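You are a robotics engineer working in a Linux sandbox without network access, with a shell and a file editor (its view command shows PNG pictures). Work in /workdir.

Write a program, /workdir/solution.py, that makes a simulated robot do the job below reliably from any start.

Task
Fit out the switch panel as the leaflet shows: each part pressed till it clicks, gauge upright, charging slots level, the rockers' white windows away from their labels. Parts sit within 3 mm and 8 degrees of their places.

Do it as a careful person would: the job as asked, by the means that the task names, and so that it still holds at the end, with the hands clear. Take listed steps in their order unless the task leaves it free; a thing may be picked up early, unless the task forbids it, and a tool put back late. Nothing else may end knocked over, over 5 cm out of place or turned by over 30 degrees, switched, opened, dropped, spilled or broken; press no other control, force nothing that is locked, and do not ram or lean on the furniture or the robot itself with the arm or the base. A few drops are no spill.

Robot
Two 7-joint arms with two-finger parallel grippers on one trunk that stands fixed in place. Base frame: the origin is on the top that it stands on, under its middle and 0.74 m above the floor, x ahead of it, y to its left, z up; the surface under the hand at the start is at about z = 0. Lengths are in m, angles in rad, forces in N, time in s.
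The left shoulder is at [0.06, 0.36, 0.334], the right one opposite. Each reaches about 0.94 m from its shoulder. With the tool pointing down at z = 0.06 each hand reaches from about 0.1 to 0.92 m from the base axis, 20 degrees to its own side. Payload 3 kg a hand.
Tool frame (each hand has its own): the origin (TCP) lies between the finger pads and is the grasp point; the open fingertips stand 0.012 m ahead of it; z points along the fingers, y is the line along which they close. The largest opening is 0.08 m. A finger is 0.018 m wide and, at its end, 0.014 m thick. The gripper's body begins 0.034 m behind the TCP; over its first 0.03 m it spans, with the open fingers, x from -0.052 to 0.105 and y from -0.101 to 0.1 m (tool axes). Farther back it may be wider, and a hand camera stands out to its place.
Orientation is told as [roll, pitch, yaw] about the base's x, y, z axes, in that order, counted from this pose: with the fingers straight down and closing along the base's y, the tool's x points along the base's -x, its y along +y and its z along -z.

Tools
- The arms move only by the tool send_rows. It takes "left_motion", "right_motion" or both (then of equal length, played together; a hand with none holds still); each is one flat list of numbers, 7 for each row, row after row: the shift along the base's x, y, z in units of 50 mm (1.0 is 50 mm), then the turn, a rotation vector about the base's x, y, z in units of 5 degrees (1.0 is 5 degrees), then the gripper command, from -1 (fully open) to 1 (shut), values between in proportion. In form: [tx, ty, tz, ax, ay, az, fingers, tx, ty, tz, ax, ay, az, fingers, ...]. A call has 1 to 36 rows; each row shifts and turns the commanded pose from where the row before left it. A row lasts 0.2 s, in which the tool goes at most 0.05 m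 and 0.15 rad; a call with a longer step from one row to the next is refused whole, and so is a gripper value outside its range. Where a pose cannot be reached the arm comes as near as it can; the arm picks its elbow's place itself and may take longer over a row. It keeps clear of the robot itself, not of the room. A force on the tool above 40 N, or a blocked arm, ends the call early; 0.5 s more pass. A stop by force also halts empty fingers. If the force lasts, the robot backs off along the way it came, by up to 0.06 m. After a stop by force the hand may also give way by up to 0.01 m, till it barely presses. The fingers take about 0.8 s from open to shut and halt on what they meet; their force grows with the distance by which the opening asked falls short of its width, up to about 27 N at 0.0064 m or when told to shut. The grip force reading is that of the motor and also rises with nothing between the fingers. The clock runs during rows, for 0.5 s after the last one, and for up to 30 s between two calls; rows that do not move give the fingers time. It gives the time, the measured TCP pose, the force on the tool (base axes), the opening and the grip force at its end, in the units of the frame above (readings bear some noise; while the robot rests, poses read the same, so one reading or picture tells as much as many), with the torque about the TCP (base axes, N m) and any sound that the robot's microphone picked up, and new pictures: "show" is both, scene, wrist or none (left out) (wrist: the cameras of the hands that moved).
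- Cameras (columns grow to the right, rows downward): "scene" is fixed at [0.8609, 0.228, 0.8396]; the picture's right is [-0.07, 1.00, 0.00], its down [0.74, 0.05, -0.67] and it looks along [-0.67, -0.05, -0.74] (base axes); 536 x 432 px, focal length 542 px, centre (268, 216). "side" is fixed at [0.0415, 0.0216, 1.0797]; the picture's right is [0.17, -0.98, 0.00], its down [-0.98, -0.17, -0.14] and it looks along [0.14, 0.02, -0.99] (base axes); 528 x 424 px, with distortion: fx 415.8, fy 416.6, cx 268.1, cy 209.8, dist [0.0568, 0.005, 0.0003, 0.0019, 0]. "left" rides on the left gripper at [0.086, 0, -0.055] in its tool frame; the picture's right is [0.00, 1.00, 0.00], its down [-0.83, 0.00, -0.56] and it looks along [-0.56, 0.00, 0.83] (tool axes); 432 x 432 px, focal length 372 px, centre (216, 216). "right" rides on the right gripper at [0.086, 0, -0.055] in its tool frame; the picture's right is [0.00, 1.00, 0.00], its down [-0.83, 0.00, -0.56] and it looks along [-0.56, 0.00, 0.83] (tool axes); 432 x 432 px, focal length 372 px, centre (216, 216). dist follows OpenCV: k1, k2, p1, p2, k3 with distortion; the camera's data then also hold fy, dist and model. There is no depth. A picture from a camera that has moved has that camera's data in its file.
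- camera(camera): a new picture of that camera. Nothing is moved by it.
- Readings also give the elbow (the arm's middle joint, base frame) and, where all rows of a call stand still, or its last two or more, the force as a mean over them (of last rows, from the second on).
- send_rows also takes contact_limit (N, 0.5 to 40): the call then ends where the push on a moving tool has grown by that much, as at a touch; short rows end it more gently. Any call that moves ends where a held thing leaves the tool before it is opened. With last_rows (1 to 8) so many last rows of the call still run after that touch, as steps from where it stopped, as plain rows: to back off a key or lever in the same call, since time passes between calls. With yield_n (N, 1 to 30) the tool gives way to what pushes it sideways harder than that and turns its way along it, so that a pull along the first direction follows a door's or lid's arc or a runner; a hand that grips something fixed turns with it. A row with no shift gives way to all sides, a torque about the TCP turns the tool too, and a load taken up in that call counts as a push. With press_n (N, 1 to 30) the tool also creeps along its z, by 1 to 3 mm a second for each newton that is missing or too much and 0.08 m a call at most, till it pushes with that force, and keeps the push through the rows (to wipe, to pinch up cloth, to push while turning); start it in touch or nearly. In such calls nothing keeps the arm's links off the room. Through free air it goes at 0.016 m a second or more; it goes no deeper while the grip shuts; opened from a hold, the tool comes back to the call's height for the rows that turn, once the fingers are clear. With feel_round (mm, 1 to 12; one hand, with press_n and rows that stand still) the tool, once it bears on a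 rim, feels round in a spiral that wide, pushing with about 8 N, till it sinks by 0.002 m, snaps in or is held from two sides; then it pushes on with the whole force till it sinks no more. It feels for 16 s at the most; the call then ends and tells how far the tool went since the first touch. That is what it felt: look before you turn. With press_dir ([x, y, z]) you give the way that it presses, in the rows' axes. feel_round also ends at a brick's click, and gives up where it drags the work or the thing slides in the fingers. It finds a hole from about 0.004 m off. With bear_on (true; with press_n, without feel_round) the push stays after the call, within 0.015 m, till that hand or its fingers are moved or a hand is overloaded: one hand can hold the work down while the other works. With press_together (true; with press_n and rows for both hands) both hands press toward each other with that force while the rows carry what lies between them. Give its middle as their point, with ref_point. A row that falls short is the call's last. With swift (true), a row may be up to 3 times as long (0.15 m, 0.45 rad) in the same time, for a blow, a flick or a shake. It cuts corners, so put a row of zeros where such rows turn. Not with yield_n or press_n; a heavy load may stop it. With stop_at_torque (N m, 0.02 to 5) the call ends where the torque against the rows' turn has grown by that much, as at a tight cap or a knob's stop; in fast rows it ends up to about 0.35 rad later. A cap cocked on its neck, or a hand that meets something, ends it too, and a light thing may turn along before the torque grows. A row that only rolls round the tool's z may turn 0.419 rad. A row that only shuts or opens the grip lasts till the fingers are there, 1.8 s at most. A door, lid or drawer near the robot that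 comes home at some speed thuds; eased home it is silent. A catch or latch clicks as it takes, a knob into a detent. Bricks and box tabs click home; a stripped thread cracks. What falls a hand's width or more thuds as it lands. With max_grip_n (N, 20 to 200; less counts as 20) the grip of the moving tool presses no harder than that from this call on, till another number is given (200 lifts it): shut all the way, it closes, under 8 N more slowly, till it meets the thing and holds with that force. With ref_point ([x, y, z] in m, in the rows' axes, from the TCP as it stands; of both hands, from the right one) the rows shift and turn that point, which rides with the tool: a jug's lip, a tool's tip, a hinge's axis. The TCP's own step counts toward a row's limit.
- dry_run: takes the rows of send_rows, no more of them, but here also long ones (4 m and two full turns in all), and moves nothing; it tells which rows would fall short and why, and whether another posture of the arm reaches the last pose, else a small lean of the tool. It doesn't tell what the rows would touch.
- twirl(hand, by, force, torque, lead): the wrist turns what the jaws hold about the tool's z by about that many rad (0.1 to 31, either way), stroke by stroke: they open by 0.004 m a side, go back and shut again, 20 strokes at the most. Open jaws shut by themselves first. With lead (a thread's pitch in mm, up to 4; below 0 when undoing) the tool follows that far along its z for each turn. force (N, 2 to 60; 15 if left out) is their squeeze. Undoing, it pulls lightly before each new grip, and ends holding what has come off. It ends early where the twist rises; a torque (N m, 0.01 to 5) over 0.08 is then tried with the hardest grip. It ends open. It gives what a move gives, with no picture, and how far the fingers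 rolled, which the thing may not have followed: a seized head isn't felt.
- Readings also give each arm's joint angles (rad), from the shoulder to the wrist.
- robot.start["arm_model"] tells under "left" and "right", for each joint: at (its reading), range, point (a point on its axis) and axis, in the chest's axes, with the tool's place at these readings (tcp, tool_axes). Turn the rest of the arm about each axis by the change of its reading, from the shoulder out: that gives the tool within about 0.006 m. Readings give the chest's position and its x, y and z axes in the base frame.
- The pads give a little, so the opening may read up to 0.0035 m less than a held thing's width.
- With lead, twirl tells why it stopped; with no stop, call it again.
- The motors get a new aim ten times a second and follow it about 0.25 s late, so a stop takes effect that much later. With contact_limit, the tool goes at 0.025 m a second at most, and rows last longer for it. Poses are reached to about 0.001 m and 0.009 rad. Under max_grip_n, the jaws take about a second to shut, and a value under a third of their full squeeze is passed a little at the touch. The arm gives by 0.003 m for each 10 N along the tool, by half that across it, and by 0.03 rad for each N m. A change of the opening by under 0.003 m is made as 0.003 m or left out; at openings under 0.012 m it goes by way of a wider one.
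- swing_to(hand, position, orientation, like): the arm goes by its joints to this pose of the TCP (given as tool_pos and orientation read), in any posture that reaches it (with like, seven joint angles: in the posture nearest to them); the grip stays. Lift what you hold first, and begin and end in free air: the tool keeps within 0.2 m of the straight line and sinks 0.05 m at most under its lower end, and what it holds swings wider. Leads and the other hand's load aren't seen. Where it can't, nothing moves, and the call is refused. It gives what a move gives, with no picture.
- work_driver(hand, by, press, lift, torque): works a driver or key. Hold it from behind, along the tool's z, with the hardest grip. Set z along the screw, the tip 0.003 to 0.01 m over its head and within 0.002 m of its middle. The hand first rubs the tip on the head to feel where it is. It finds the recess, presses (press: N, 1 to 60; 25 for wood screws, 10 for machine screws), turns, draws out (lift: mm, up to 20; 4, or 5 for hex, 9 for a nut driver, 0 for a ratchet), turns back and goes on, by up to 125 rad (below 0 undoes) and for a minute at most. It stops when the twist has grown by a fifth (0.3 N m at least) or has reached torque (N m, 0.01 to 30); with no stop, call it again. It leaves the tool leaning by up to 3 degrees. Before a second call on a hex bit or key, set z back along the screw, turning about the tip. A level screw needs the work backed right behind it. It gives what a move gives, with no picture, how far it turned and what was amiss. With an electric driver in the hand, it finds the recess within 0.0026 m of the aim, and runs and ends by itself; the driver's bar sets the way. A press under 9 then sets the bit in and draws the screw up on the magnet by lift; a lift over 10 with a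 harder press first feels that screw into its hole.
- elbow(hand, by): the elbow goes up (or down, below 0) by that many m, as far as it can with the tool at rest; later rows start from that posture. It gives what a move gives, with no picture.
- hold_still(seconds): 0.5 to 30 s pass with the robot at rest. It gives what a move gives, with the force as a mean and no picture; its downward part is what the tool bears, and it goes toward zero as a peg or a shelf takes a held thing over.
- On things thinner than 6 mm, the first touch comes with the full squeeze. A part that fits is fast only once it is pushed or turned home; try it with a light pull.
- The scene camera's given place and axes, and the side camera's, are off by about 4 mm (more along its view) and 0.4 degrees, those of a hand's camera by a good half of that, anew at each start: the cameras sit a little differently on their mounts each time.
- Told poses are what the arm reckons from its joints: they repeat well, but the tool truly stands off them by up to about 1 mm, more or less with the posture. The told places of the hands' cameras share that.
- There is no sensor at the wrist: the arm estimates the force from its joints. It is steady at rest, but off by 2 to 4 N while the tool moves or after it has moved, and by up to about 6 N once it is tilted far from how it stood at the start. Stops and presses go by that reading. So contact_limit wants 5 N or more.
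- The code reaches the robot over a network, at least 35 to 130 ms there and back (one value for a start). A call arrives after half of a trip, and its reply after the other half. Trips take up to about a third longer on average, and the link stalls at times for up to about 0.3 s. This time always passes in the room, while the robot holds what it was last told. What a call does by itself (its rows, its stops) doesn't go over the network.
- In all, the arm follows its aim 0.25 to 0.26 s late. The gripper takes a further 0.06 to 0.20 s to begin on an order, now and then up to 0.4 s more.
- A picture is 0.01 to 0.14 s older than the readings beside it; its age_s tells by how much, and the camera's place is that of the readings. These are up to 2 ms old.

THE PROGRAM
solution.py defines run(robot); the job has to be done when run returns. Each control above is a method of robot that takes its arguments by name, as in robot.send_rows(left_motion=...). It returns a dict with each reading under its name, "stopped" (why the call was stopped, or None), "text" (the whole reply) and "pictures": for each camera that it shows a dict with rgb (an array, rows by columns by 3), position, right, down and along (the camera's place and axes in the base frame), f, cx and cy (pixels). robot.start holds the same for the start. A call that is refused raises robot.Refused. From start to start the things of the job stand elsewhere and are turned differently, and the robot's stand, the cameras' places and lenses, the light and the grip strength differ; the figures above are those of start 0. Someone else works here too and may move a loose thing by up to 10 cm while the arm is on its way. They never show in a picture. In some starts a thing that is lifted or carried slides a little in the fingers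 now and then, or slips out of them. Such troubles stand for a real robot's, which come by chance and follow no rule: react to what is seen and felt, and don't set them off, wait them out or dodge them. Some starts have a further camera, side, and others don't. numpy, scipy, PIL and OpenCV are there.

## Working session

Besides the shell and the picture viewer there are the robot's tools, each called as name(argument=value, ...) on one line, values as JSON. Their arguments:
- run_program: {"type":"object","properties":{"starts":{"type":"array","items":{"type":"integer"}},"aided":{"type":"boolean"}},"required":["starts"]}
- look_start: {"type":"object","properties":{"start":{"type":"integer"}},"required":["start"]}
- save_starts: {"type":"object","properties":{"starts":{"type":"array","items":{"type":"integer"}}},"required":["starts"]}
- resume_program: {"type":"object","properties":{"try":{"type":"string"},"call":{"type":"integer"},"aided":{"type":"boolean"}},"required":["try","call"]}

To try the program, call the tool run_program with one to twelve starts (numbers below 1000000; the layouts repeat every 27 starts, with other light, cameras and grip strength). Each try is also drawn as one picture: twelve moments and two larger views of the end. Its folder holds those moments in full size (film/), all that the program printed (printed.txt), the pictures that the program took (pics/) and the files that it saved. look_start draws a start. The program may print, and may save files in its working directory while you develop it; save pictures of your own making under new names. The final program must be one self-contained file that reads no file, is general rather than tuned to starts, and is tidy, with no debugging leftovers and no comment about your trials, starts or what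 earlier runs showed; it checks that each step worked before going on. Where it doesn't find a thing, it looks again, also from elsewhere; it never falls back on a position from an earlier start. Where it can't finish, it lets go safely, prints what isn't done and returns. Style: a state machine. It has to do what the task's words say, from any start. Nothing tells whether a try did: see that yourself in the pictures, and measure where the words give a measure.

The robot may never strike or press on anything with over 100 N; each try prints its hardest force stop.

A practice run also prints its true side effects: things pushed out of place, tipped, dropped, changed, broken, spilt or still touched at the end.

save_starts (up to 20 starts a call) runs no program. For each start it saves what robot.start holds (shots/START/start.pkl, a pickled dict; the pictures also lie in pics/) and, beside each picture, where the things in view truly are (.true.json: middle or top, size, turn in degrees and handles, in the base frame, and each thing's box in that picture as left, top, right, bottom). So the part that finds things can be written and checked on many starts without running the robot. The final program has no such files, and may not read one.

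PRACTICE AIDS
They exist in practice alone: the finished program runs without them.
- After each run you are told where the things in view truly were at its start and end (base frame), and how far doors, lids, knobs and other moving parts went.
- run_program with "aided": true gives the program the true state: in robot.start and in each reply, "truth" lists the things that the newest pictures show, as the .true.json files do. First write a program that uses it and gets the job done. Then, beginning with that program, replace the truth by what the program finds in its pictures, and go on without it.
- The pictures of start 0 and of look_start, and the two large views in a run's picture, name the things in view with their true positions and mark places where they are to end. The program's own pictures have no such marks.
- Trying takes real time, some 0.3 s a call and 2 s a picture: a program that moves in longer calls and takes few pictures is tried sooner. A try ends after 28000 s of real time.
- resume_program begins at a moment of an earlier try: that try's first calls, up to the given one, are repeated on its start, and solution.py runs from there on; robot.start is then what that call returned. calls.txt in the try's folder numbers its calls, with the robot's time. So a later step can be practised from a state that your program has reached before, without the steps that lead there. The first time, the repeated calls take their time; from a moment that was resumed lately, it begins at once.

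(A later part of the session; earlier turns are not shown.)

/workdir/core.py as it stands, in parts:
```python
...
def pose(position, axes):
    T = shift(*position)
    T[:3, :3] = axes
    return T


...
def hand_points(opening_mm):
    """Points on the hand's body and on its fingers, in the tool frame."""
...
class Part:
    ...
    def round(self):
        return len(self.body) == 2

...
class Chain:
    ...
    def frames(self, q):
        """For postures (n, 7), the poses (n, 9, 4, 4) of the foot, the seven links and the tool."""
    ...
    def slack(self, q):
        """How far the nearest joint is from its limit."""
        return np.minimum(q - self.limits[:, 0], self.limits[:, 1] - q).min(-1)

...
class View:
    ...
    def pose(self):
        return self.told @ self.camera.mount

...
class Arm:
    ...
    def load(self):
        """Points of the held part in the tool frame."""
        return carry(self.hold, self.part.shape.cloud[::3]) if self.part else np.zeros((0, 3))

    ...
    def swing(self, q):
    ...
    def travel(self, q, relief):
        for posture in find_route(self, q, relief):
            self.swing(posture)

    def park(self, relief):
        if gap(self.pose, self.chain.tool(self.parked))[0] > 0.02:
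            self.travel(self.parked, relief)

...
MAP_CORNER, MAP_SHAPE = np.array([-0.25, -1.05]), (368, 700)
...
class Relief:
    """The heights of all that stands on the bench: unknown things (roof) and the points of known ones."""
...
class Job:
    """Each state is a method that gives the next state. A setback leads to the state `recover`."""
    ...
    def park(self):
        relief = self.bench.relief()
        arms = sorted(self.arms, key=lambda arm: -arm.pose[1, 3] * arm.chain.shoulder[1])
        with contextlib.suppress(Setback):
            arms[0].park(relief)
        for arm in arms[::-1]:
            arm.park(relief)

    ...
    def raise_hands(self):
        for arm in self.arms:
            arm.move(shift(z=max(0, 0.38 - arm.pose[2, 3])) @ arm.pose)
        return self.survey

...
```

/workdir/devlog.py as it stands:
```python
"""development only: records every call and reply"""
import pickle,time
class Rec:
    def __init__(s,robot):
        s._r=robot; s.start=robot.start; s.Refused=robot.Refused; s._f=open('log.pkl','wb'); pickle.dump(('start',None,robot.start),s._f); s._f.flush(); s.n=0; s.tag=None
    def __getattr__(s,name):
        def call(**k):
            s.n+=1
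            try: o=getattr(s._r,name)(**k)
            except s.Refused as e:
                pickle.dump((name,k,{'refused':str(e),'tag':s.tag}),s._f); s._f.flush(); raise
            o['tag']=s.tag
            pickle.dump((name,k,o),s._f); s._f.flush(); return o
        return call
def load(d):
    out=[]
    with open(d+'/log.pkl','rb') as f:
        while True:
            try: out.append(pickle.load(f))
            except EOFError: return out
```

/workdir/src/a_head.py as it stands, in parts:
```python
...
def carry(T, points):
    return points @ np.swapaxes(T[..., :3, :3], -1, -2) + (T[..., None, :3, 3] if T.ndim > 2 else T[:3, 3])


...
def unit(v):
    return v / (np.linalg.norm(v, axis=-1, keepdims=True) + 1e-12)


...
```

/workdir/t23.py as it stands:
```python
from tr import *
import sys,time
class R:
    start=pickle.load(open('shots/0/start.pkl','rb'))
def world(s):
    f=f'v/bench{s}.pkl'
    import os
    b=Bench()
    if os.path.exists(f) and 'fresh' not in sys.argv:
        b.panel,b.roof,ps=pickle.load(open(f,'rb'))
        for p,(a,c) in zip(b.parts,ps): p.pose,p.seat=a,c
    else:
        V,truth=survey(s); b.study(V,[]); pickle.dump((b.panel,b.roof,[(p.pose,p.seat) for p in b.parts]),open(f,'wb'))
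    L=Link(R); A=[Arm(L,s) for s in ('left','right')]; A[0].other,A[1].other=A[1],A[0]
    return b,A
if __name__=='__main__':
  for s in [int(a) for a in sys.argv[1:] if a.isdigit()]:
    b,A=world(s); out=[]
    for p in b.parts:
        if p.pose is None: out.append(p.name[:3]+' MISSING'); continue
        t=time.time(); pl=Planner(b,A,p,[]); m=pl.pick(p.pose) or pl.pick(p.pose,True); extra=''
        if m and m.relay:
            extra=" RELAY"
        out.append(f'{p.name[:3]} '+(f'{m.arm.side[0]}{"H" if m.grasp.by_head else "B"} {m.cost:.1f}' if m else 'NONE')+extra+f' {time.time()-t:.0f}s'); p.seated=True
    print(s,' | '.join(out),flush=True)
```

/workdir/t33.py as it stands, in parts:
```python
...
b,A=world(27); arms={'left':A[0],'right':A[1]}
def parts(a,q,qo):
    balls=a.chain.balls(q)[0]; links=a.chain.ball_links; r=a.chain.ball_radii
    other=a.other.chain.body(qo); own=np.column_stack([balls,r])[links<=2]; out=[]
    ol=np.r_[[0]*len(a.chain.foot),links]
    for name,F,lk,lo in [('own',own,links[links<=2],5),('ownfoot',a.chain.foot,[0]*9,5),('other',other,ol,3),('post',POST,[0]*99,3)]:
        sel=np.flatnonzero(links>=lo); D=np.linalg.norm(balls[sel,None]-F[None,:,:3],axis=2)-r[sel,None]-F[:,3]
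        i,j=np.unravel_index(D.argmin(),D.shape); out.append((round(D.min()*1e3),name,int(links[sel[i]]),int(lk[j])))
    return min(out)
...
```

```bash
cd /workdir && export OPENBLAS_NUM_THREADS=1; python3 t33.py 016 2>&1 | cut -c1-150 | sed 's/swing_to was refused//' | head -70; for s in 28 31 33 42; do echo == $s; grep -B1 '!! swing' runs/016_start$s/trace.txt | grep -v '!!' | grep -v '^--' | cut -c1-80 | awk '{print $1,$3,$4,$5,$6,$7,$8,$9}' | tr '\n' ';' | cut -c1-700; echo; done
```

```text
016_start28 305 right [ 0.41 -0.1   0.33] (83, 'own', 5, 2) from (103, 'post', 3, 0) it found no way there; nothing moved
016_start28 306 right [ 0.41 -0.1   0.33] (83, 'own', 5, 2) from (103, 'post', 3, 0) it found no way there; nothing moved
016_start28 307 right [ 0.34 -0.1   0.27] (59, 'own', 5, 2) from (103, 'post', 3, 0) it found no way there; nothing moved
016_start28 308 right [ 0.34 -0.18  0.25] (60, 'own', 5, 2) from (103, 'post', 3, 0) it found no way there; nothing moved
016_start28 309 right [ 0.34 -0.1   0.27] (59, 'own', 5, 2) from (103, 'post', 3, 0) it found no way there; nothing moved
016_start28 310 right [ 0.34 -0.18  0.25] (60, 'own', 5, 2) from (103, 'post', 3, 0) it found no way there; nothing moved
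016_start28 367 left [0.15 0.08 0.69] (134, 'own', 5, 2) from (135, 'own', 5, 2) it found no way there; nothing moved
016_start31 454 left [0.32 0.08 0.15] (78, 'own', 5, 2) from (57, 'own', 5, 2) it found no way there; nothing moved
016_start31 455 left [0.32 0.08 0.15] (84, 'own', 5, 2) from (57, 'own', 5, 2) it found no way there; nothing moved
016_start31 456 left [0.32 0.08 0.15] (78, 'own', 5, 2) from (57, 'own', 5, 2) it found no way there; nothing moved
016_start31 457 left [0.32 0.08 0.15] (84, 'own', 5, 2) from (57, 'own', 5, 2) it found no way there; nothing moved
016_start33 459 left [0.43 0.41 0.26] (72, 'own', 5, 2) from (80, 'own', 5, 2) it found no way there; nothing moved
016_start33 460 left [0.45 0.2  0.28] (79, 'own', 5, 2) from (80, 'own', 5, 2) it found no way there; nothing moved
016_start33 461 left [0.34 0.1  0.25] (64, 'own', 5, 2) from (80, 'own', 5, 2) it found no way there; nothing moved
016_start33 462 left [0.43 0.41 0.26] (72, 'own', 5, 2) from (80, 'own', 5, 2) it found no way there; nothing moved
016_start33 483 right [0.33 0.06 0.27] (90, 'own', 5, 2) from (47, 'own', 6, 1) it found no way there; nothing moved
016_start33 484 right [0.33 0.06 0.27] (90, 'own', 5, 2) from (47, 'own', 6, 1) it found no way there; nothing moved
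016_start33 485 right [0.33 0.06 0.27] (90, 'own', 5, 2) from (47, 'own', 6, 1) it found no way there; nothing moved
016_start33 486 right [0.33 0.06 0.27] (90, 'own', 5, 2) from (47, 'own', 6, 1) it found no way there; nothing moved
016_start33 487 right [0.33 0.06 0.27] (90, 'own', 5, 2) from (47, 'own', 6, 1) it found no way there; nothing moved
016_start33 488 right [0.33 0.06 0.27] (90, 'own', 5, 2) from (47, 'own', 6, 1) it found no way there; nothing moved
016_start33 489 right [0.33 0.06 0.27] (90, 'own', 5, 2) from (47, 'own', 6, 1) it found no way there; nothing moved
016_start33 490 right [0.33 0.06 0.27] (90, 'own', 5, 2) from (47, 'own', 6, 1) it found no way there; nothing moved
016_start33 491 right [0.33 0.06 0.27] (90, 'own', 5, 2) from (47, 'own', 6, 1) it found no way there; nothing moved
016_start33 492 right [0.33 0.06 0.27] (90, 'own', 5, 2) from (47, 'own', 6, 1) it found no way there; nothing moved
016_start33 493 right [0.33 0.06 0.27] (90, 'own', 5, 2) from (47, 'own', 6, 1) it found no way there; nothing moved
016_start33 494 right [0.33 0.06 0.27] (90, 'own', 5, 2) from (47, 'own', 6, 1) it found no way there; nothing moved
016_start33 495 right [0.34 0.15 0.37] (115, 'own', 5, 2) from (47, 'own', 6, 1) it found no way there; nothing moved
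016_start42 130 right [ 0.41 -0.09  0.27] (85, 'own', 5, 2) from (78, 'own', 5, 2) it found no way there; nothing moved
016_start42 131 right [ 0.32 -0.    0.2 ] (82, 'own', 5, 2) from (78, 'own', 5, 2) it found no way there; nothing moved
016_start42 132 right [ 0.34 -0.09  0.26] (64, 'own', 5, 2) from (78, 'own', 5, 2) it found no way there; nothing moved
016_start42 133 right [ 0.33 -0.05  0.17] (93, 'own', 5, 2) from (78, 'own', 5, 2) it found no way there; nothing moved
016_start42 134 right [ 0.41 -0.09  0.27] (85, 'own', 5, 2) from (78, 'own', 5, 2) it found no way there; nothing moved
016_start42 135 right [ 0.41 -0.09  0.27] (85, 'own', 5, 2) from (78, 'own', 5, 2) it found no way there; nothing moved
016_start42 136 right [ 0.33 -0.05  0.17] (93, 'own', 5, 2) from (78, 'own', 5, 2) it found no way there; nothing moved
016_start42 137 right [0.26 0.13 0.48] (107, 'own', 5, 2) from (78, 'own', 5, 2) it found no way there; nothing moved
016_start42 138 right [ 0.32 -0.    0.2 ] (82, 'own', 5, 2) from (78, 'own', 5, 2) it found no way there; nothing moved
016_start42 139 right [ 0.32 -0.    0.2 ] (82, 'own', 5, 2) from (78, 'own', 5, 2) it found no way there; nothing moved
016_start42 140 right [ 0.34 -0.09  0.26] (64, 'own', 5, 2) from (78, 'own', 5, 2) it found no way there; nothing moved
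016_start42 141 right [ 0.33 -0.05  0.17] (93, 'own', 5, 2) from (78, 'own', 5, 2) it found no way there; nothing moved
016_start42 534 right [ 0.41 -0.1   0.27] (79, 'own', 5, 2) from (103, 'post', 5, 0) it found no way there; nothing moved
016_start42 535 right [ 0.41 -0.1   0.27] (79, 'own', 5, 2) from (103, 'post', 5, 0) it found no way there; nothing moved
016_start42 536 right [ 0.39 -0.09  0.25] (101, 'own', 5, 2) from (103, 'post', 5, 0) it found no way there; nothing moved
016_start42 537 right [ 0.34 -0.18  0.25] (60, 'own', 5, 2) from (103, 'post', 5, 0) it found no way there; nothing moved
016_start42 538 right [ 0.34 -0.1   0.25] (59, 'own', 5, 2) from (103, 'post', 5, 0) it found no way there; nothing moved
016_start42 539 right [ 0.39 -0.09  0.25] (101, 'own', 5, 2) from (103, 'post', 5, 0) it found no way there; nothing moved
016_start42 540 right [ 0.34 -0.18  0.25] (60, 'own', 5, 2) from (103, 'post', 5, 0) it found no way there; nothing moved
016_start42 541 right [ 0.34 -0.1   0.25] (59, 'own', 5, 2) from (103, 'post', 5, 0) it found no way there; nothing moved
016_start42 542 right [ 0.29 -0.09  0.26] (59, 'own', 5, 2) from (103, 'post', 5, 0) it found no way there; nothing moved
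016_start42 543 right [0.39 0.03 0.29] (95, 'own', 5, 2) from (103, 'post', 5, 0) it found no way there; nothing moved
016_start42 544 right [0.39 0.03 0.29] (95, 'own', 5, 2) from (103, 'post', 5, 0) it found no way there; nothing moved
016_start42 545 right [ 0.29 -0.09  0.26] (59, 'own', 5, 2) from (103, 'post', 5, 0) it found no way there; nothing moved
[(49, 'own', 6, 1, 48), (49, 'post', 5, 0, 48), (51, 'other', 6, 1, 50), (52, 'other', 5, 1, 52), (53, 'other', 5, 1, 55), (53, 'own', 5, 1, 54), (53,
== 28
304 hold_out [red rocker] left head 1.4 ;305 hold_out [red rocker] left head 2.3 ;306 hold_out [red rocker] left head 2.6 ;307 hold_out [red rocker] left head 2.2 ;308 hold_out [red rocker] left head 3.3 ;309 hold_out [red rocker] left head 2.9 ;364 approach [green rocker] left rough 1.5 ;

== 31
451 carry_to_seat [dimmer] left head 0.3  ;454 carry_to_seat [dimmer] left head 0.7  ;455 carry_to_seat [dimmer] left head 15.3  ;456 carry_to_seat [dimmer] left head 15.7  ;

== 33
458 hold_out [blue rocker] right head 3.0 ;459 hold_out [blue rocker] right head 4.3 ;460 hold_out [blue rocker] right head 4.4 ;461 hold_out [blue rocker] right head 6.2 ;480 carry_to_seat [blue rocker] right head 1.3 ;483 carry_to_seat [blue rocker] right head 16.3 ;484 carry_to_seat [blue rocker] right head 31.3 ;485 carry_to_seat [blue rocker] right head 46.3 ;486 carry_to_seat [blue rocker] right head 61.3 ;487 carry_to_seat [blue rocker] right head 76.3 ;488 carry_to_seat [blue rocker] right head 91.3 ;489 carry_to_seat [blue rocker] right head 106.3 ;490 carry_to_seat [blue rocker] right head 121.3 ;491 carry_to_seat [blue rocker] right head 136.3 ;492 carry_to_seat [blue rocker] righ

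== 42
129 hold_out [power outlet] left head 2.0 ;130 hold_out [power outlet] left head 1.9 ;131 hold_out [power outlet] left head 3.1 ;132 hold_out [power outlet] left head 6.4 ;133 hold_out [power outlet] left head 7.4 ;134 hold_out [power outlet] left head 7.9 ;135 hold_out [power outlet] left head 8.0 ;136 hold_out [power outlet] left head 5.9 ;137 hold_out [power outlet] left head 7.4 ;138 hold_out [power outlet] left head 10.1 ;139 hold_out [power outlet] left head 14.3 ;140 hold_out [power outlet] left head 17.8 ;533 hold_out [yellow rocker] left head 1.5 ;534 hold_out [yellow rocker] left head 2.3 ;535 hold_out [yellow rocker] left head 3.5 ;536 hold_out [yellow rocker] left head 2.2 ;537 h
```

```bash
cd /workdir && export OPENBLAS_NUM_THREADS=1; cat > t34.py <<'EOF'
from t33 import *
np.set_printoptions(linewidth=200,suppress=True,precision=2)
print(A[0].chain.limits.T)
rows=[]
for d in sorted(sum([glob.glob('runs/'+p+'*/log.pkl') for p in sys.argv[1:]],[])):
    st={}; seen=set()
    for i,(name,k,o) in enumerate(devlog.load(d[:-8])):
        if name=='swing_to' and k.get('like'):
            a=arms[k['hand']]; q0=np.array(st[a.side+'_joint angles']); q1=np.array(k['like']); qo=np.array(st[a.other.side+'_joint angles'])
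            Q=np.linspace(q0,q1,40); P=a.chain.frames(Q)[:,8,:3,3]
            u=unit(P[-1]-P[0]); t=np.clip((P-P[0])@u,0,np.linalg.norm(P[-1]-P[0])); off=np.linalg.norm(P-P[0]-t[:,None]*u,axis=1).max()
            sink=min(P[0,2],P[-1,2])-P[:,2].min(); g=min(parts(a,q,qo) for q in Q[::2])
            r=(d[9:16],i,a.side[0],'refused' in o,round(off,3),round(sink,3),g,round(float(abs(q1-q0).max()),2),round(float(a.chain.slack(q0)),2),round(float(a.chain.slack(q1)),2),round(st[a.side+'_width'],3),0 if 'refused' in o else round(float(abs(np.array(o[a.side+'_joint angles'])-q1).max()),2))
            rows.append(r)
            key=tuple(q1.round(2))
            if r[3] and key not in seen and len(seen)<30: print(*r,q0,q1); seen.add(key)
        st.update(o)
pickle.dump(rows,open('v/swings.pkl','wb'))
ok=[r for r in rows if not r[3]]
print(len(ok))
for c,nm in (4,'off'),(5,'sink'),(7,'dq'),(11,'dev'): print(nm,sorted([float(r[c]) for r in ok])[-12:])
print('gap',sorted([r[6] for r in ok])[:12]); print('slack',sorted([r[9] for r in ok])[:12])
EOF
python3 t34.py 016
```

```text
[[-2.86 -1.73 -2.86  0.1  -2.86 -0.58 -3.65]
 [ 2.86  1.73  2.86  3.04  2.86  3.12  2.08]]
start28 305 r True 0.015 0.0 (84, 'own', 5, 2) 3.58 0.29 0.31 0.036 0 [ 1.85  0.42 -0.76  2.34 -0.18  0.52  1.79] [ 1.1  -0.57 -0.65  2.72  0.9   0.62 -1.79]
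start28 307 r True 0.019 0.0 (61, 'own', 5, 2) 3.67 0.29 0.07 0.036 0 [ 1.85  0.42 -0.76  2.34 -0.18  0.52  1.79] [ 1.29 -0.73 -0.75  2.96  0.96  0.35 -1.88]
start28 308 r True 0.053 0.003 (62, 'own', 5, 2) 4.1 0.29 0.08 0.036 0 [ 1.85  0.42 -0.76  2.34 -0.18  0.52  1.79] [-0.65 -0.85  0.8   2.96  1.48  1.55 -2.31]
start28 367 l True 0.047 0.0 (134, 'own', 5, 2) 1.1 1.01 0.58 0.068 0 [ 0.04 -0.04  0.84  2.03 -0.25  1.43 -2.49] [ 0.16 -1.14  0.31  2.06  0.66  1.66 -1.66]
start31 454 l True 0.083 0.0 (57, 'own', 5, 2) 2.25 0.05 0.26 0.033 0 [ 0.96 -0.81 -0.66  2.99 -2.25 -0.17  1.54] [ 0.87 -0.13 -0.05  2.78 -0.01  0.5  -0.71]
start31 455 l True 0.073 0.0 (57, 'own', 5, 2) 4.74 0.05 0.32 0.033 0 [ 0.96 -0.81 -0.66  2.99 -2.25 -0.17  1.54] [ 2.12 -0.59 -1.43  2.71 -0.93  0.76 -3.21]
start33 459 l True 0.072 0.012 (72, 'own', 5, 2) 1.13 0.28 0.2 0.036 0 [-1.11  0.25  1.03  2.76 -2.1  -0.13 -2.09] [-0.19 -0.45  0.37  2.84 -1.05  0.89 -0.97]
start33 460 l True 0.04 0.006 (79, 'own', 5, 2) 1.55 0.28 0.27 0.036 0 [-1.11  0.25  1.03  2.76 -2.1  -0.13 -2.09] [ 0.44 -0.38 -0.31  2.77 -1.7  -0.02 -2.68]
start33 461 l True 0.057 0.008 (65, 'own', 5, 2) 1.41 0.28 0.12 0.036 0 [-1.11  0.25  1.03  2.76 -2.1  -0.13 -2.09] [-1.56  1.55  1.49  2.91 -1.36  0.64 -3.51]
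start33 483 r True 0.078 0.0 (47, 'own', 6, 1) 1.45 0.05 0.38 0.036 0 [ 1.25 -0.9  -0.14  2.98  2.24 -0.2  -2.28] [ 0.28 -0.22  0.86  2.65  0.79  0.08 -2.83]
start33 495 r True 0.049 0.0 (47, 'own', 6, 1) 1.15 0.05 0.69 0.036 0 [ 1.25 -0.9  -0.14  2.98  2.24 -0.2  -2.28] [ 1.14 -0.14 -0.04  2.34  1.1   0.31 -1.64]
start42 130 r True 0.063 0.017 (78, 'own', 5, 2) 3.67 0.18 0.33 0.024 0 [ 2.06  0.4  -1.38  2.77  0.84  0.32  1.9 ] [ 1.12 -0.36 -0.56  2.7   0.91  0.52 -1.77]
start42 131 r True 0.045 0.013 (78, 'own', 5, 2) 2.09 0.18 0.3 0.024 0 [ 2.06  0.4  -1.38  2.77  0.84  0.32  1.9 ] [ 1.37 -0.15 -0.61  2.74 -1.25  0.09  1.71]
start42 132 r True 0.078 0.022 (64, 'own', 5, 2) 3.44 0.18 0.12 0.024 0 [ 2.06  0.4  -1.38  2.77  0.84  0.32  1.9 ] [ 1.22 -0.61 -0.57  2.92  0.71  0.36 -1.54]
start42 133 r True 0.034 0.009 (78, 'own', 5, 2) 2.22 0.18 0.42 0.024 0 [ 2.06  0.4  -1.38  2.77  0.84  0.32  1.9 ] [ 1.78 -0.12 -1.07  2.62  0.6   0.73 -0.32]
start42 137 r True 0.115 0.001 (78, 'own', 5, 2) 3.89 0.18 0.59 0.024 0 [ 2.06  0.4  -1.38  2.77  0.84  0.32  1.9 ] [ 2.01 -0.62 -0.75  2.45  1.32  0.27 -1.99]
start42 534 r True 0.017 0.0 (80, 'own', 5, 2) 3.68 0.27 0.27 0.036 0 [ 1.98  0.33 -0.85  2.44 -0.28  0.49  1.8 ] [ 1.45 -0.62 -1.    2.77  0.84  0.42 -1.87]
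start42 536 r True 0.065 0.006 (102, 'own', 5, 2) 4.15 0.27 0.52 0.036 0 [ 1.98  0.33 -0.85  2.44 -0.28  0.49  1.8 ] [ 0.34 -0.12  0.02  2.52  1.01  1.21 -2.35]
start42 537 r True 0.051 0.004 (61, 'own', 5, 2) 4.12 0.27 0.08 0.036 0 [ 1.98  0.33 -0.85  2.44 -0.28  0.49  1.8 ] [-0.64 -0.85  0.79  2.96  1.48  1.55 -2.31]
start42 538 r True 0.013 0.0 (61, 'own', 5, 2) 3.74 0.27 0.08 0.036 0 [ 1.98  0.33 -0.85  2.44 -0.28  0.49  1.8 ] [ 1.34 -0.71 -0.8   2.96  1.    0.32 -1.94]
start42 542 r True 0.052 0.001 (60, 'own', 5, 2) 4.06 0.27 0.07 0.036 0 [ 1.98  0.33 -0.85  2.44 -0.28  0.49  1.8 ] [ 0.73 -0.63  0.32  2.97  2.36  0.22 -2.25]
start42 543 r True 0.047 0.0 (95, 'own', 5, 2) 2.6 0.27 0.44 0.036 0 [ 1.98  0.33 -0.85  2.44 -0.28  0.49  1.8 ] [ 1.91 -0.37 -0.98  2.6   1.06  0.07 -0.8 ]
816
off [0.103, 0.103, 0.104, 0.104, 0.105, 0.109, 0.11, 0.113, 0.116, 0.116, 0.117, 0.118]
sink [0.009, 0.009, 0.009, 0.011, 0.011, 0.012, 0.012, 0.013, 0.015, 0.016, 0.016, 0.021]
dq [3.71, 3.71, 3.72, 3.79, 3.87, 3.87, 3.94, 3.94, 3.94, 4.08, 4.54, 4.83]
dev [0.2, 0.21, 0.21, 0.21, 0.21, 0.24, 0.26, 0.29, 0.32, 0.48, 0.54, 1.16]
gap [(30, 'other', 8, 1), (49, 'post', 5, 0), (52, 'other', 5, 1), (52, 'other', 6, 1), (52, 'other', 6, 1), (53, 'own', 5, 2), (53, 'post', 8, 0), (54, 'other', 5, 1), (54, 'own', 5, 2), (54, 'own', 6, 1), (55, 'own', 5, 1), (55, 'post', 5, 0)]
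slack [0.07, 0.07, 0.09, 0.09, 0.14, 0.16, 0.16, 0.16, 0.17, 0.17, 0.17, 0.19]
```

```bash
cd /workdir && cat > solution.py <<'EOF'
import sys
sys.path.insert(0,'/workdir')
from core import *
np.set_printoptions(linewidth=200,suppress=True,precision=2)
def run(robot):
    job=Job(robot); job.raise_hands(); L,R=job.arms
    relief=Relief(np.zeros(MAP_SHAPE,np.float32))
    L.park(relief); R.park(relief)
    cases=[(R,[1.85,0.42,-0.76,2.34,-0.18,0.52,1.79],[1.1,-0.57,-0.65,2.72,0.9,0.62,-1.79]),
           (R,[2.06,0.4,-1.38,2.77,0.84,0.32,1.9],[1.37,-0.15,-0.61,2.74,-1.25,0.09,1.71]),
           (R,[2.06,0.4,-1.38,2.77,0.84,0.32,1.9],[1.78,-0.12,-1.07,2.62,0.6,0.73,-0.32]),
           (L,[-1.11,0.25,1.03,2.76,-2.1,-0.13,-2.09],[-0.19,-0.45,0.37,2.84,-1.05,0.89,-0.97]),
           (L,[0.04,-0.04,0.84,2.03,-0.25,1.43,-2.49],[0.16,-1.14,0.31,2.06,0.66,1.66,-1.66])]
    for arm,q0,q1 in cases:
        q0,q1=np.array(q0),np.array(q1)
        try: arm.travel(q0,relief)
        except Setback as e: print('start',e); continue
        print('at',arm.q-q0,arm.pose[:3,3])
        try: arm.swing(q1); print('direct ok',arm.q-q1)
        except Setback as e:
            out=[]
            for t in np.arange(1,9)/8:
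                try: arm.swing(q0+t*(q1-q0)); out.append(f'{t}:ok{abs(arm.q-q0-t*(q1-q0)).max():.2f}')
                except Setback as e: out.append(f'{t}:NO')
            print(out)
        try: arm.park(relief)
        except Setback as e: print('park',e)
EOF
```

```text
(no output)
```

run_program(starts=[42], aided=true)

```text
start 42: the program ran to its end; ended at 87 s after 37 calls; force stops 0; side effects: none; picture: runs/017_start42/film.png
truly, at the start (base frame, m): switch panel middle [0.204, -0.018, 0.026], turned 177.0 degrees; battery gauge middle [0.147, -0.232, 0.02], turned -4.0 degrees; charging outlet middle [0.324, -0.16, 0.021], turned -15.0 degrees; power outlet middle [0.41, -0.22, 0.015], turned 64.0 degrees; dimmer unit middle [0.239, -0.308, 0.016], turned -78.0 degrees; dimmer knob middle [0.433, -0.097, 0.01], turned -170.0 degrees; yellow rocker switch middle [0.267, 0.163, 0.012], turned 157.0 degrees; blue rocker switch middle [0.11, 0.198, 0.012], turned -75.0 degrees; green rocker switch middle [0.117, 0.121, 0.012], turned 68.0 degrees; red rocker switch middle [0.313, 0.277, 0.012], turned 97.0 degrees; leaflet middle [0.591, -0.003, 0.133], turned -89.0 degrees; rack back board middle [0.39, -0.495, 0.049], turned -90.0 degrees; back board holder middle [0.39, -0.495, 0.012], turned -90.0 degrees; rack upright middle [0.267, -0.378, 0.058], turned -90.0 degrees; rack upright middle [0.267, -0.43, 0.058], turned -90.0 degrees; rack upright middle [0.267, -0.482, 0.058], turned -90.0 degrees
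truly, at the end (base frame, m): switch panel middle [0.204, -0.018, 0.026], turned 177.0 degrees; battery gauge middle [0.147, -0.232, 0.02], turned -4.0 degrees; charging outlet middle [0.324, -0.16, 0.021], turned -15.0 degrees; power outlet middle [0.41, -0.22, 0.015], turned 64.0 degrees; dimmer unit middle [0.239, -0.308, 0.016], turned -78.0 degrees; dimmer knob middle [0.433, -0.097, 0.01], turned -170.0 degrees; yellow rocker switch middle [0.267, 0.163, 0.012], turned 157.0 degrees; blue rocker switch middle [0.11, 0.198, 0.012], turned -75.0 degrees; green rocker switch middle [0.117, 0.121, 0.012], turned 68.0 degrees; red rocker switch middle [0.313, 0.277, 0.012], turned 97.0 degrees
at [-0.02 -0.01  0.02 -0.   -0.02  0.    0.02] [0.34 0.07 0.11]
direct ok [-0.01  0.    0.01 -0.    0.    0.01  0.01]
at [-0.    0.01  0.   -0.    0.02  0.01 -0.02] [ 0.42 -0.2   0.11]
direct ok [ 0.09 -0.01 -0.09 -0.   -0.01  0.02  0.  ]
at [ 0.01  0.01 -0.   -0.    0.02  0.01 -0.01] [ 0.41 -0.2   0.11]
direct ok [-0.01  0.    0.01 -0.    0.01  0.01 -0.01]
at [ 0.01  0.    0.   -0.01 -0.03  0.    0.03] [0.36 0.24 0.11]
direct ok [ 0.02  0.   -0.02  0.   -0.    0.01  0.01]
at [ 0.05 -0.   -0.05  0.   -0.   -0.   -0.  ] [0.41 0.02 0.35]
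['0.125:ok0.03', '0.25:ok0.01', '0.375:ok0.01', '0.5:ok0.02', '0.625:ok0.03', '0.75:ok0.01', '0.875:ok0.04', '1.0:ok0.05']
```

```bash
cd /workdir && export OPENBLAS_NUM_THREADS=1; cat > t35.py <<'EOF'
from t33 import *
np.set_printoptions(linewidth=200,suppress=True,precision=2)
rows=[]
for d in sorted(sum([glob.glob('runs/'+p+'*/log.pkl') for p in sys.argv[1:]],[])):
    st={}; seen=set()
    for i,(name,k,o) in enumerate(devlog.load(d[:-8])):
        if name=='swing_to' and k.get('like'):
            a=arms[k['hand']]; q0=np.array(st[a.side+'_joint angles']); q1=np.array(k['like'])
            Q=np.linspace(q0,q1,40); F=a.chain.frames(Q)[:,8]; P=F[:,:3,3]
            rot=sum(gap(x,y)[1] for x,y in zip(F,F[1:])); hp=carry(F,np.vstack(hand_points(30))[::5])[...,2].min(1)
            loaded=st[a.side+'_finger_force']>5
            rows.append((d[9:16],i,a.side[0],'refused' in o,loaded,round(P[0,2],3),round(P[:,2].min(),3),round(P[-1,2],2),round(hp[0],3),round(hp.min(),3),round(rot,1),round(gap(F[0],F[-1])[1],1),round(np.linalg.norm(P[-1]-P[0]),2),round(float(abs(q1-q0).max()),1),round(np.degrees(np.arccos(-F[0,2,2]))),round(np.degrees(np.arccos(-F[:,2,2].max()))),round(o.get('clock',0)-st['clock'],1)))
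        st.update(o)
print('z0 zmin z1 hand0 handmin rotpath rot dist dq tilt0 tiltmax dt')
for r in rows:
    if r[4] and r[5]<0.135 and not (r[3] and r[1]%3): print(*r[:4],*r[5:])
EOF
python3 t35.py 016
```

```text
z0 zmin z1 hand0 handmin rotpath rot dist dq tilt0 tiltmax dt
start28 150 r False 0.111 0.111 0.33 0.099 0.099 1.5 1.4 0.32 2.3 0 41 4.5
start28 197 l False 0.134 0.121 0.12 0.122 0.109 1.9 1.9 0.36 2.3 2 3 5.4
start28 222 r False 0.112 0.112 0.33 0.1 0.1 1.5 1.5 0.3 0.8 6 41 2.9
start28 306 r True 0.109 0.109 0.33 0.095 0.095 2.5 2.1 0.29 3.6 22 53 -457.3
start28 309 r True 0.109 0.109 0.27 0.095 0.095 2.5 2.1 0.24 3.7 22 53 -457.3
start28 311 r False 0.109 0.109 0.23 0.095 0.095 1.8 1.7 0.14 2.3 22 22 7.9
start28 382 r False 0.131 0.131 0.23 0.117 0.117 2.3 2.2 0.18 2.4 21 21 5.5
start28 404 r False 0.113 0.113 0.3 0.099 0.099 0.4 0.4 0.21 0.6 9 25 2.1
start28 458 r False 0.11 0.11 0.33 0.095 0.095 1.7 1.6 0.38 1.0 22 53 3.2
start28 539 r False 0.11 0.11 0.34 0.096 0.096 0.8 0.6 0.31 2.0 22 53 4.5
start28 597 r False 0.119 0.11 0.11 0.105 0.095 0.8 0.8 0.15 1.0 19 19 3.8
start28 619 r False 0.11 0.11 0.34 0.095 0.095 3.5 3.1 0.31 1.7 22 53 4.6
start31 63 r False 0.132 0.132 0.16 0.12 0.12 3.1 3.1 0.14 2.8 0 1 4.6
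start31 95 r False 0.133 0.133 0.16 0.121 0.121 1.3 1.3 0.26 1.2 0 2 1.1
start31 156 l False 0.122 0.122 0.27 0.11 0.11 0.7 0.7 0.3 1.3 0 41 3.3
start31 221 l False 0.124 0.124 0.27 0.112 0.112 1.7 1.7 0.24 2.7 0 41 5.1
start31 292 l False 0.117 0.117 0.3 0.104 0.104 1.8 1.8 0.2 1.7 3 4 4.4
start33 98 r False 0.132 0.127 0.15 0.12 0.114 0.8 0.8 0.14 0.7 0 6 2.0
start33 134 l False 0.13 0.13 0.19 0.118 0.118 0.9 0.9 0.11 0.8 1 7 5.7
start33 160 r False 0.111 0.111 0.28 0.097 0.097 0.8 0.8 0.25 1.5 12 23 3.5
start33 212 l False 0.128 0.118 0.12 0.114 0.104 0.5 0.4 0.43 1.5 16 16 4.2
start33 246 r False 0.111 0.111 0.41 0.097 0.097 4.4 2.0 0.36 3.5 17 30 5.8
start33 326 r False 0.122 0.122 0.26 0.107 0.107 1.6 1.5 0.18 1.2 21 53 3.2
start33 389 r False 0.111 0.111 0.27 0.098 0.098 0.8 0.8 0.36 1.3 2 41 3.0
start33 436 l False 0.116 0.116 0.3 0.104 0.104 2.4 2.4 0.29 2.1 1 5 5.5
start33 459 l True 0.111 0.098 0.26 0.096 0.081 2.3 2.2 0.23 1.1 22 52 -694.9
start33 462 l True 0.111 0.098 0.26 0.096 0.081 2.3 2.2 0.23 1.1 22 52 -694.9
start33 463 l False 0.111 0.105 0.14 0.096 0.09 1.9 1.9 0.21 1.0 22 30 6.3
start38 65 l False 0.131 0.131 0.4 0.119 0.119 0.1 0.1 0.56 1.1 0 3 2.7
start38 125 l False 0.131 0.131 0.16 0.119 0.119 3.0 3.0 0.15 2.8 0 0 4.5
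start42 96 l False 0.133 0.133 0.16 0.121 0.121 2.9 2.9 0.15 2.8 0 1 4.5
start42 132 r True 0.111 0.089 0.26 0.094 0.076 3.7 2.8 0.21 3.4 10 41 -207.2
start42 135 r True 0.111 0.093 0.27 0.094 0.08 3.7 2.8 0.2 3.7 10 41 -207.2
start42 138 r True 0.111 0.097 0.2 0.094 0.082 2.3 2.2 0.24 2.1 10 29 -207.2
start42 141 r True 0.111 0.102 0.17 0.094 0.089 2.6 2.6 0.19 2.2 10 28 -207.2
start42 142 r False 0.111 0.105 0.29 0.094 0.091 2.0 2.0 0.44 0.9 10 23 16.9
start42 168 l False 0.111 0.111 0.3 0.099 0.099 1.8 1.7 0.21 1.1 0 41 3.7
start42 227 l False 0.126 0.126 0.28 0.107 0.107 0.8 0.7 0.3 0.8 25 25 4.3
start42 253 r False 0.112 0.112 0.28 0.1 0.1 1.2 1.2 0.31 2.2 6 41 4.0
start42 301 l False 0.11 0.11 0.18 0.096 0.096 1.1 1.1 0.34 0.8 9 9 2.1
start42 356 r False 0.11 0.11 0.3 0.096 0.096 1.0 1.0 0.31 1.3 14 35 2.9
start42 433 r False 0.115 0.115 0.26 0.102 0.102 2.9 2.8 0.4 1.5 10 47 3.9
start42 485 r False 0.116 0.116 0.26 0.101 0.101 0.6 0.5 0.33 1.1 33 59 2.9
start42 534 r True 0.121 0.121 0.27 0.107 0.107 2.3 2.0 0.25 3.7 21 53 -781.2
start42 537 r True 0.121 0.117 0.26 0.107 0.101 3.1 2.0 0.28 4.1 21 53 -781.2
start42 540 r True 0.121 0.117 0.26 0.107 0.101 3.1 2.0 0.28 4.1 21 53 -781.2
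start42 543 r True 0.121 0.121 0.29 0.107 0.107 1.4 1.2 0.19 2.6 21 46 -781.2
start42 546 r False 0.121 0.099 0.11 0.107 0.079 4.2 2.2 0.13 4.5 21 21 16.1
start42 571 l False 0.11 0.11 0.29 0.096 0.096 1.2 1.2 0.2 0.9 21 53 2.3
start47 63 l False 0.133 0.133 0.16 0.119 0.119 3.9 2.4 0.14 4.1 9 9 6.3
start47 143 r False 0.112 0.112 0.41 0.1 0.1 1.3 1.3 0.32 0.9 0 30 3.0
start47 192 l False 0.121 0.121 0.27 0.106 0.106 3.4 3.1 0.15 2.0 17 47 4.0
start47 238 r False 0.126 0.126 0.14 0.113 0.113 3.0 2.9 0.09 2.8 8 8 4.6
start47 273 l False 0.13 0.13 0.16 0.118 0.118 0.2 0.2 0.25 1.0 0 1 2.6
start47 306 r False 0.12 0.095 0.11 0.108 0.078 0.8 0.8 0.17 0.8 1 10 3.2
start47 307 r False 0.108 0.105 0.11 0.091 0.09 0.4 0.4 0.1 0.5 10 10 1.4
start47 328 r False 0.11 0.11 0.41 0.096 0.096 2.2 2.2 0.31 2.7 9 34 4.7
start47 384 r False 0.112 0.112 0.16 0.1 0.1 0.4 0.4 0.12 0.6 1 3 2.9
start47 406 r False 0.111 0.111 0.27 0.098 0.098 0.4 0.4 0.18 0.6 2 19 2.1
start47 478 r False 0.11 0.11 0.26 0.097 0.097 3.3 3.1 0.26 1.6 10 47 4.2
start47 531 r False 0.11 0.11 0.27 0.096 0.096 0.4 0.2 0.23 1.0 21 28 3.0
```

```bash
cd /workdir && sed -n '126,133p' runs/016_start42/calls.txt | cut -c1-150; cat > solution.py <<'EOF'
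import sys,pickle
sys.path.insert(0,'/workdir')
from core import *
np.set_printoptions(linewidth=200,suppress=True,precision=2)
def run(robot):
    job,_=pickle.load(open('/workdir/runs/016_start42/st/0129_hold_out.pkl','rb')); job.link.robot=robot; job.link.readings.update(robot.start)
    L,R=job.arms; arm=R; q0=arm.q; print(q0,arm.pose[:3,3],L.q)
    q1=np.array([1.78,-0.12,-1.07,2.62,0.6,0.73,-0.32])
    for t in (1,0.5,0.25,0.1,0.2,0.3,0.5,0.7,1):
        c=job.link.readings['clock']
        try:
            arm.swing(q0+t*(q1-q0)); print(t,'ok',round(job.link.readings['clock']-c,1),arm.q-q0-t*(q1-q0),arm.pose[:3,3])
            if t==0.25: print(job.link.readings['text'][:300])
        except Setback as e: print(t,e)
EOF
```

```text
126 202.4 s send_rows
127 204.5 s send_rows
128 205.7 s send_rows
129 207.2 s send_rows
130 224.1 s swing_to
131 229.0 s swing_to
132 229.0 s dry_run
133 230.0 s send_rows
```

resume_program(try="runs/016_start42", call=129, aided=true)

```text
start 42: the program ran to its end; ended at 219 s after 9 calls; force stops 0; side effects: sp outlet is still touched; picture: runs/018_start42/film.png
truly, at the start (base frame, m): switch panel middle [0.204, -0.018, 0.026], turned 177.0 degrees; battery gauge middle [0.147, -0.232, 0.02], turned -4.0 degrees; charging outlet middle [0.324, -0.16, 0.021], turned -15.0 degrees; power outlet middle [0.41, -0.22, 0.015], turned 64.0 degrees; dimmer unit middle [0.239, -0.308, 0.016], turned -78.0 degrees; dimmer knob middle [0.433, -0.097, 0.01], turned -170.0 degrees; yellow rocker switch middle [0.267, 0.163, 0.012], turned 157.0 degrees; blue rocker switch middle [0.11, 0.198, 0.012], turned -75.0 degrees; green rocker switch middle [0.117, 0.121, 0.012], turned 68.0 degrees; red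 rocker switch middle [0.313, 0.277, 0.012], turned 97.0 degrees; leaflet middle [0.591, -0.003, 0.133], turned -89.0 degrees; rack back board middle [0.39, -0.495, 0.049], turned -90.0 degrees; back board holder middle [0.39, -0.495, 0.012], turned -90.0 degrees; rack upright middle [0.267, -0.378, 0.058], turned -90.0 degrees; rack upright middle [0.267, -0.43, 0.058], turned -90.0 degrees; rack upright middle [0.267, -0.482, 0.058], turned -90.0 degrees
truly, at the end (base frame, m): switch panel middle [0.204, -0.018, 0.026], turned 177.0 degrees; battery gauge middle [0.288, -0.058, 0.043], turned 177.0 degrees; charging outlet middle [0.217, -0.054, 0.042], turned 178.0 degrees; power outlet middle [0.341, -0.039, 0.166], turned -61.0 degrees; dimmer unit middle [0.239, -0.308, 0.016], turned -78.0 degrees; dimmer knob middle [0.433, -0.097, 0.01], turned -170.0 degrees; yellow rocker switch middle [0.267, 0.163, 0.012], turned 157.0 degrees; blue rocker switch middle [0.11, 0.198, 0.012], turned -75.0 degrees; green rocker switch middle [0.117, 0.121, 0.012], turned 68.0 degrees; red rocker switch middle [0.313, 0.277, 0.012], turned 97.0 degrees; leaflet middle [0.591, -0.003, 0.133], turned -89.0 degrees; rack upright middle [0.267, -0.378, 0.058], turned -90.0 degrees; rack upright middle [0.267, -0.43, 0.058], turned -90.0 degrees; upright holder middle [0.26, -0.43, 0.012], turned -90.0 degrees; strainer bowl middle [0.3, 0.355, 0.028], turned -90.0 degrees; strainer screen middle [0.22, 0.355, 0.026], turned -90.0 degrees
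truly, parts that move: heat gun switch turns from -24 (shut) to 24 (open) degrees: -24 at the start, -24 to -24 on the way, -24 at the end; multimeter dial turns from 0 (shut) to 120 (open) degrees: -0 at the start, -0 to -0 on the way, -0 at the end
[ 2.06  0.4  -1.38  2.77  0.84  0.32  1.9 ] [ 0.41 -0.21  0.11] [-1.15 -0.45 -0.04  2.1  -0.02  1.45 -0.78]
1 swing_to was refused: it found no way there; nothing moved
0.5 ok 2.3 [-0.06 -0.02  0.06  0.   -0.04 -0.02  0.03] [ 0.37 -0.12  0.11]
0.25 ok 1.5 [-0.01 -0.01  0.01  0.   -0.01 -0.    0.  ] [ 0.39 -0.16  0.1 ]
clock: 211.0
left_tool_pos: [0.2129, 0.7534, 0.5031]
left_orientation: [0.028, -0.028, 0.402]
left_contact_force: [0.4, -0.8, -1.1]
left_moment: [0.23, 0.0, -0.04]
left_width: 0.0503
left_finger_force: 0.1
left_joint angles: [-1.154, -0.45, -0.037, 2.1, -0.016, 1.454, -0.784]
left_elbow: [0.0322, 0.
0.1 ok 1.2 [ 0.01  0.02 -0.   -0.    0.02  0.01 -0.01] [ 0.4  -0.19  0.1 ]
0.2 ok 1.0 [-0.   -0.01  0.    0.   -0.02 -0.    0.02] [ 0.39 -0.17  0.1 ]
0.3 ok 1.0 [-0.02 -0.02  0.02  0.   -0.03 -0.01  0.02] [ 0.38 -0.15  0.1 ]
0.5 ok 1.3 [-0.09 -0.03  0.08  0.   -0.05 -0.01  0.04] [ 0.37 -0.12  0.11]
0.7 ok 1.4 [-0.1  -0.01  0.1   0.   -0.01 -0.01  0.01] [ 0.35 -0.09  0.13]
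1 ok 1.7 [-0.02 -0.    0.02  0.    0.   -0.    0.  ] [ 0.33 -0.05  0.17]
```

```bash
cd /workdir && export OPENBLAS_NUM_THREADS=1; cat >> t35.py <<'EOF'
print()
for loaded in (False,True):
    ok=[r for r in rows if not r[3] and r[4]==loaded]
    print(loaded,len(ok))
    for lo,hi in (0,0.5),(0.5,1),(1,1.5),(1.5,2.2),(2.2,3),(3,5):
        e=np.array([r[16] for r in ok if lo<=r[13]<hi]); print(lo,hi,len(e),np.percentile(e,[5,25,50,75,95,100]).round(1) if len(e) else '')
EOF
python3 t35.py 016 | tail -15
```

```text
False 597
0 0.5 14 [1.2 1.3 1.4 1.5 1.8 2.2]
0.5 1 245 [1.6 1.7 2.  2.4 3.  3.4]
1 1.5 219 [2.3 2.6 2.7 2.8 3.3 3.6]
1.5 2.2 78 [3.  3.2 3.3 3.4 3.7 4.3]
2.2 3 19 [ 3.7  3.9  4.2  4.4 18.9 19.3]
3 5 22 [5.4 5.7 5.8 5.8 6.1 7.3]
True 219
0 0.5 16 [1.1 1.2 1.4 1.4 1.7 2.3]
0.5 1 59 [ 1.6  1.9  2.1  2.4  4.2 16.9]
1 1.5 55 [2.1 2.5 2.7 3.  3.7 6.3]
1.5 2.2 46 [2.8 3.1 3.4 3.8 4.6 5.5]
2.2 3 31 [3.9 4.1 4.4 4.6 5.4 7.9]
3 5 12 [ 5.   5.5  5.8  6.1 10.7 16.1]
```

```bash
cd /workdir && export OPENBLAS_NUM_THREADS=1; cat > t36.py <<'EOF'
from t33 import *
np.set_printoptions(linewidth=200,suppress=True,precision=2)
for d in sorted(sum([glob.glob('runs/'+p+'*/log.pkl') for p in sys.argv[1:]],[])):
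    st={}
    for i,(name,k,o) in enumerate(devlog.load(d[:-8])):
        if name=='swing_to' and k.get('like') and 'refused' not in o:
            a=arms[k['hand']]; q0=np.array(st[a.side+'_joint angles']); q1=np.array(k['like']); dq=abs(q1-q0).max(); dt=o['clock']-st['clock']; dev=np.array(o[a.side+'_joint angles'])-q1
            if dt>1.7*dq+2.2 or abs(dev).max()>0.3: print(d[9:16],i,a.side[0],st[a.side+'_finger_force']>5,round(dt,1),q0,q1,'dev',dev)
        st.update(o)
EOF
python3 t36.py 016; for s in 28 31 38; do grep -B6 'slipped' runs/016_start$s/trace.txt | grep -v 'fit ' | cut -c1-100; done
```

```text
start28 128 r True 4.8 [ 0.28 -0.12 -0.38  2.62 -0.18  0.84 -3.47] [ 0.47 -0.61 -0.23  2.42  0.15  1.25 -2.23] dev [ 0. -0.  0.  0. -0. -0. -0.]
start28 311 r True 7.9 [ 1.85  0.42 -0.76  2.34 -0.18  0.52  1.79] [ 1.72 -0.1  -0.92  2.44  0.32  0.87 -0.5 ] dev [-0.04  0.    0.04  0.    0.   -0.   -0.  ]
start28 480 l True 2.4 [-0.54 -0.17  1.    1.97 -0.53  1.04 -2.37] [-1.07 -0.91  0.77  1.64 -0.25  1.26 -1.48] dev [ 0.53  0.35 -0.05 -0.05 -0.54  0.22  0.31]
start31 95 r True 1.1 [ 1.1  -0.14  0.14  2.87  0.07  0.41 -0.83] [ 1.18  0.4  -0.05  2.01  0.03  0.74  0.39] dev [-0.1  -0.52  0.2   0.83  0.03 -0.32 -1.16]
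start33 99 r True 1.6 [ 0.48  0.02  0.59  2.56 -0.11  0.66 -1.01] [ 0.91 -0.01  0.06  2.61  0.    0.55 -0.77] dev [-0.48 -0.    0.48 -0.    0.02  0.   -0.01]
start33 134 l True 5.7 [ 0.81  0.33  0.04  2.22 -0.03  0.57  0.36] [ 0.77 -0.01  0.1   2.5  -0.17  0.69 -0.4 ] dev [-0.02 -0.    0.02  0.    0.01 -0.   -0.  ]
start33 463 l True 6.3 [-1.11  0.25  1.03  2.76 -2.1  -0.13 -2.09] [-0.89 -0.07  0.81  2.72 -1.11  0.47 -1.26] dev [-0.06 -0.    0.06 -0.    0.01 -0.   -0.  ]
start38 262 l False 19.3 [-1.15 -0.45 -0.04  2.1  -0.02  1.45 -0.79] [-0.49 -0.21  0.1   2.02 -0.21  1.15 -3.24] dev [ 0.06  0.   -0.05  0.   -0.01  0.    0.01]
start38 308 l False 18.9 [-1.15 -0.45 -0.04  2.1  -0.02  1.45 -0.78] [-0.59  0.13  0.28  1.53 -0.33  1.43 -3.08] dev [ 0.02 -0.   -0.02  0.    0.   -0.   -0.  ]
start42 142 r True 16.9 [ 2.06  0.4  -1.38  2.77  0.84  0.32  1.9 ] [ 1.81 -0.1  -0.61  2.32  0.44  0.84  1.  ] dev [-0.01 -0.    0.01  0.   -0.   -0.    0.  ]
start42 227 l True 4.3 [ 0.56  0.47  0.62  2.25  0.32  0.21 -0.53] [ 0.56 -0.12  0.18  2.32  0.16  1.05 -1.32] dev [-0.1  -0.01  0.1   0.    0.02 -0.   -0.01]
start42 380 l True 4.2 [ 1.34 -0.23 -0.04  2.78  0.43  0.74 -2.23] [ 0.47 -0.05  0.1   2.68  0.02  0.82 -3.11] dev [ 0.1   0.   -0.1  -0.   -0.01  0.    0.01]
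start42 546 r True 16.1 [ 1.98  0.33 -0.85  2.44 -0.28  0.49  1.8 ] [ 1.    0.67  0.02  1.64  0.18  1.17 -2.74] dev [ 0.   -0.   -0.01 -0.    0.01  0.    0.  ]
start42 562 l False 2.2 [-0.54 -0.14  0.03  2.57  0.12  1.18 -1.58] [ 0.34 -0.    0.11  2.73  0.5   0.69 -2.59] dev [-0.32  0.    0.32 -0.   -0.   -0.   -0.  ]
start47 118 l True 5.1 [ 1.8   0.28 -0.66  2.35  0.24  0.56  1.87] [ 0.53 -0.01  0.04  2.75 -0.02  0.43  0.35] dev [ 0.21 -0.   -0.21 -0.   -0.    0.    0.01]
457 t=678/740 hold_out [blue rocker] left head 1.5
465 t=690/752 hand_over [blue rocker]
474 t=701/763 decide [blue rocker]
474 t=701/763 carry_to_seat [blue rocker] left head 0.5
   !! the blue rocker slipped out of the left hand
84 t=140/169 approach [charging outlet] right head 1.5
88 t=146/173 inspect [charging outlet]
89 t=146/174 pick [charging outlet] right head 1.5
94 t=153/179 decide [charging outlet]
94 t=153/179 carry_to_seat [charging outlet] right head 0.0
   !! the charging outlet slipped out of the right hand
--
347 t=534/579 pick [dimmer] right body 13.4
352 t=543/585 decide [dimmer]
352 t=543/586 hold_out [dimmer] left head 3.4
360 t=555/598 hand_over [dimmer]
   !! the dimmer slipped out of the left hand
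2 t=3/2 survey [gauge]
51 t=75/106 choose [gauge]
51 t=75/106 approach [gauge] left head 1.1
57 t=105/122 inspect [gauge]
58 t=105/123 pick [gauge] left head 1.1
   !! the gauge slipped out of the left hand
--
188 t=307/329 pick [power outlet] left body 11.7
193 t=317/335 decide [power outlet]
193 t=317/336 hold_out [power outlet] right head 1.1
201 t=330/349 hand_over [power outlet]
   !! the power outlet slipped out of the right hand
```

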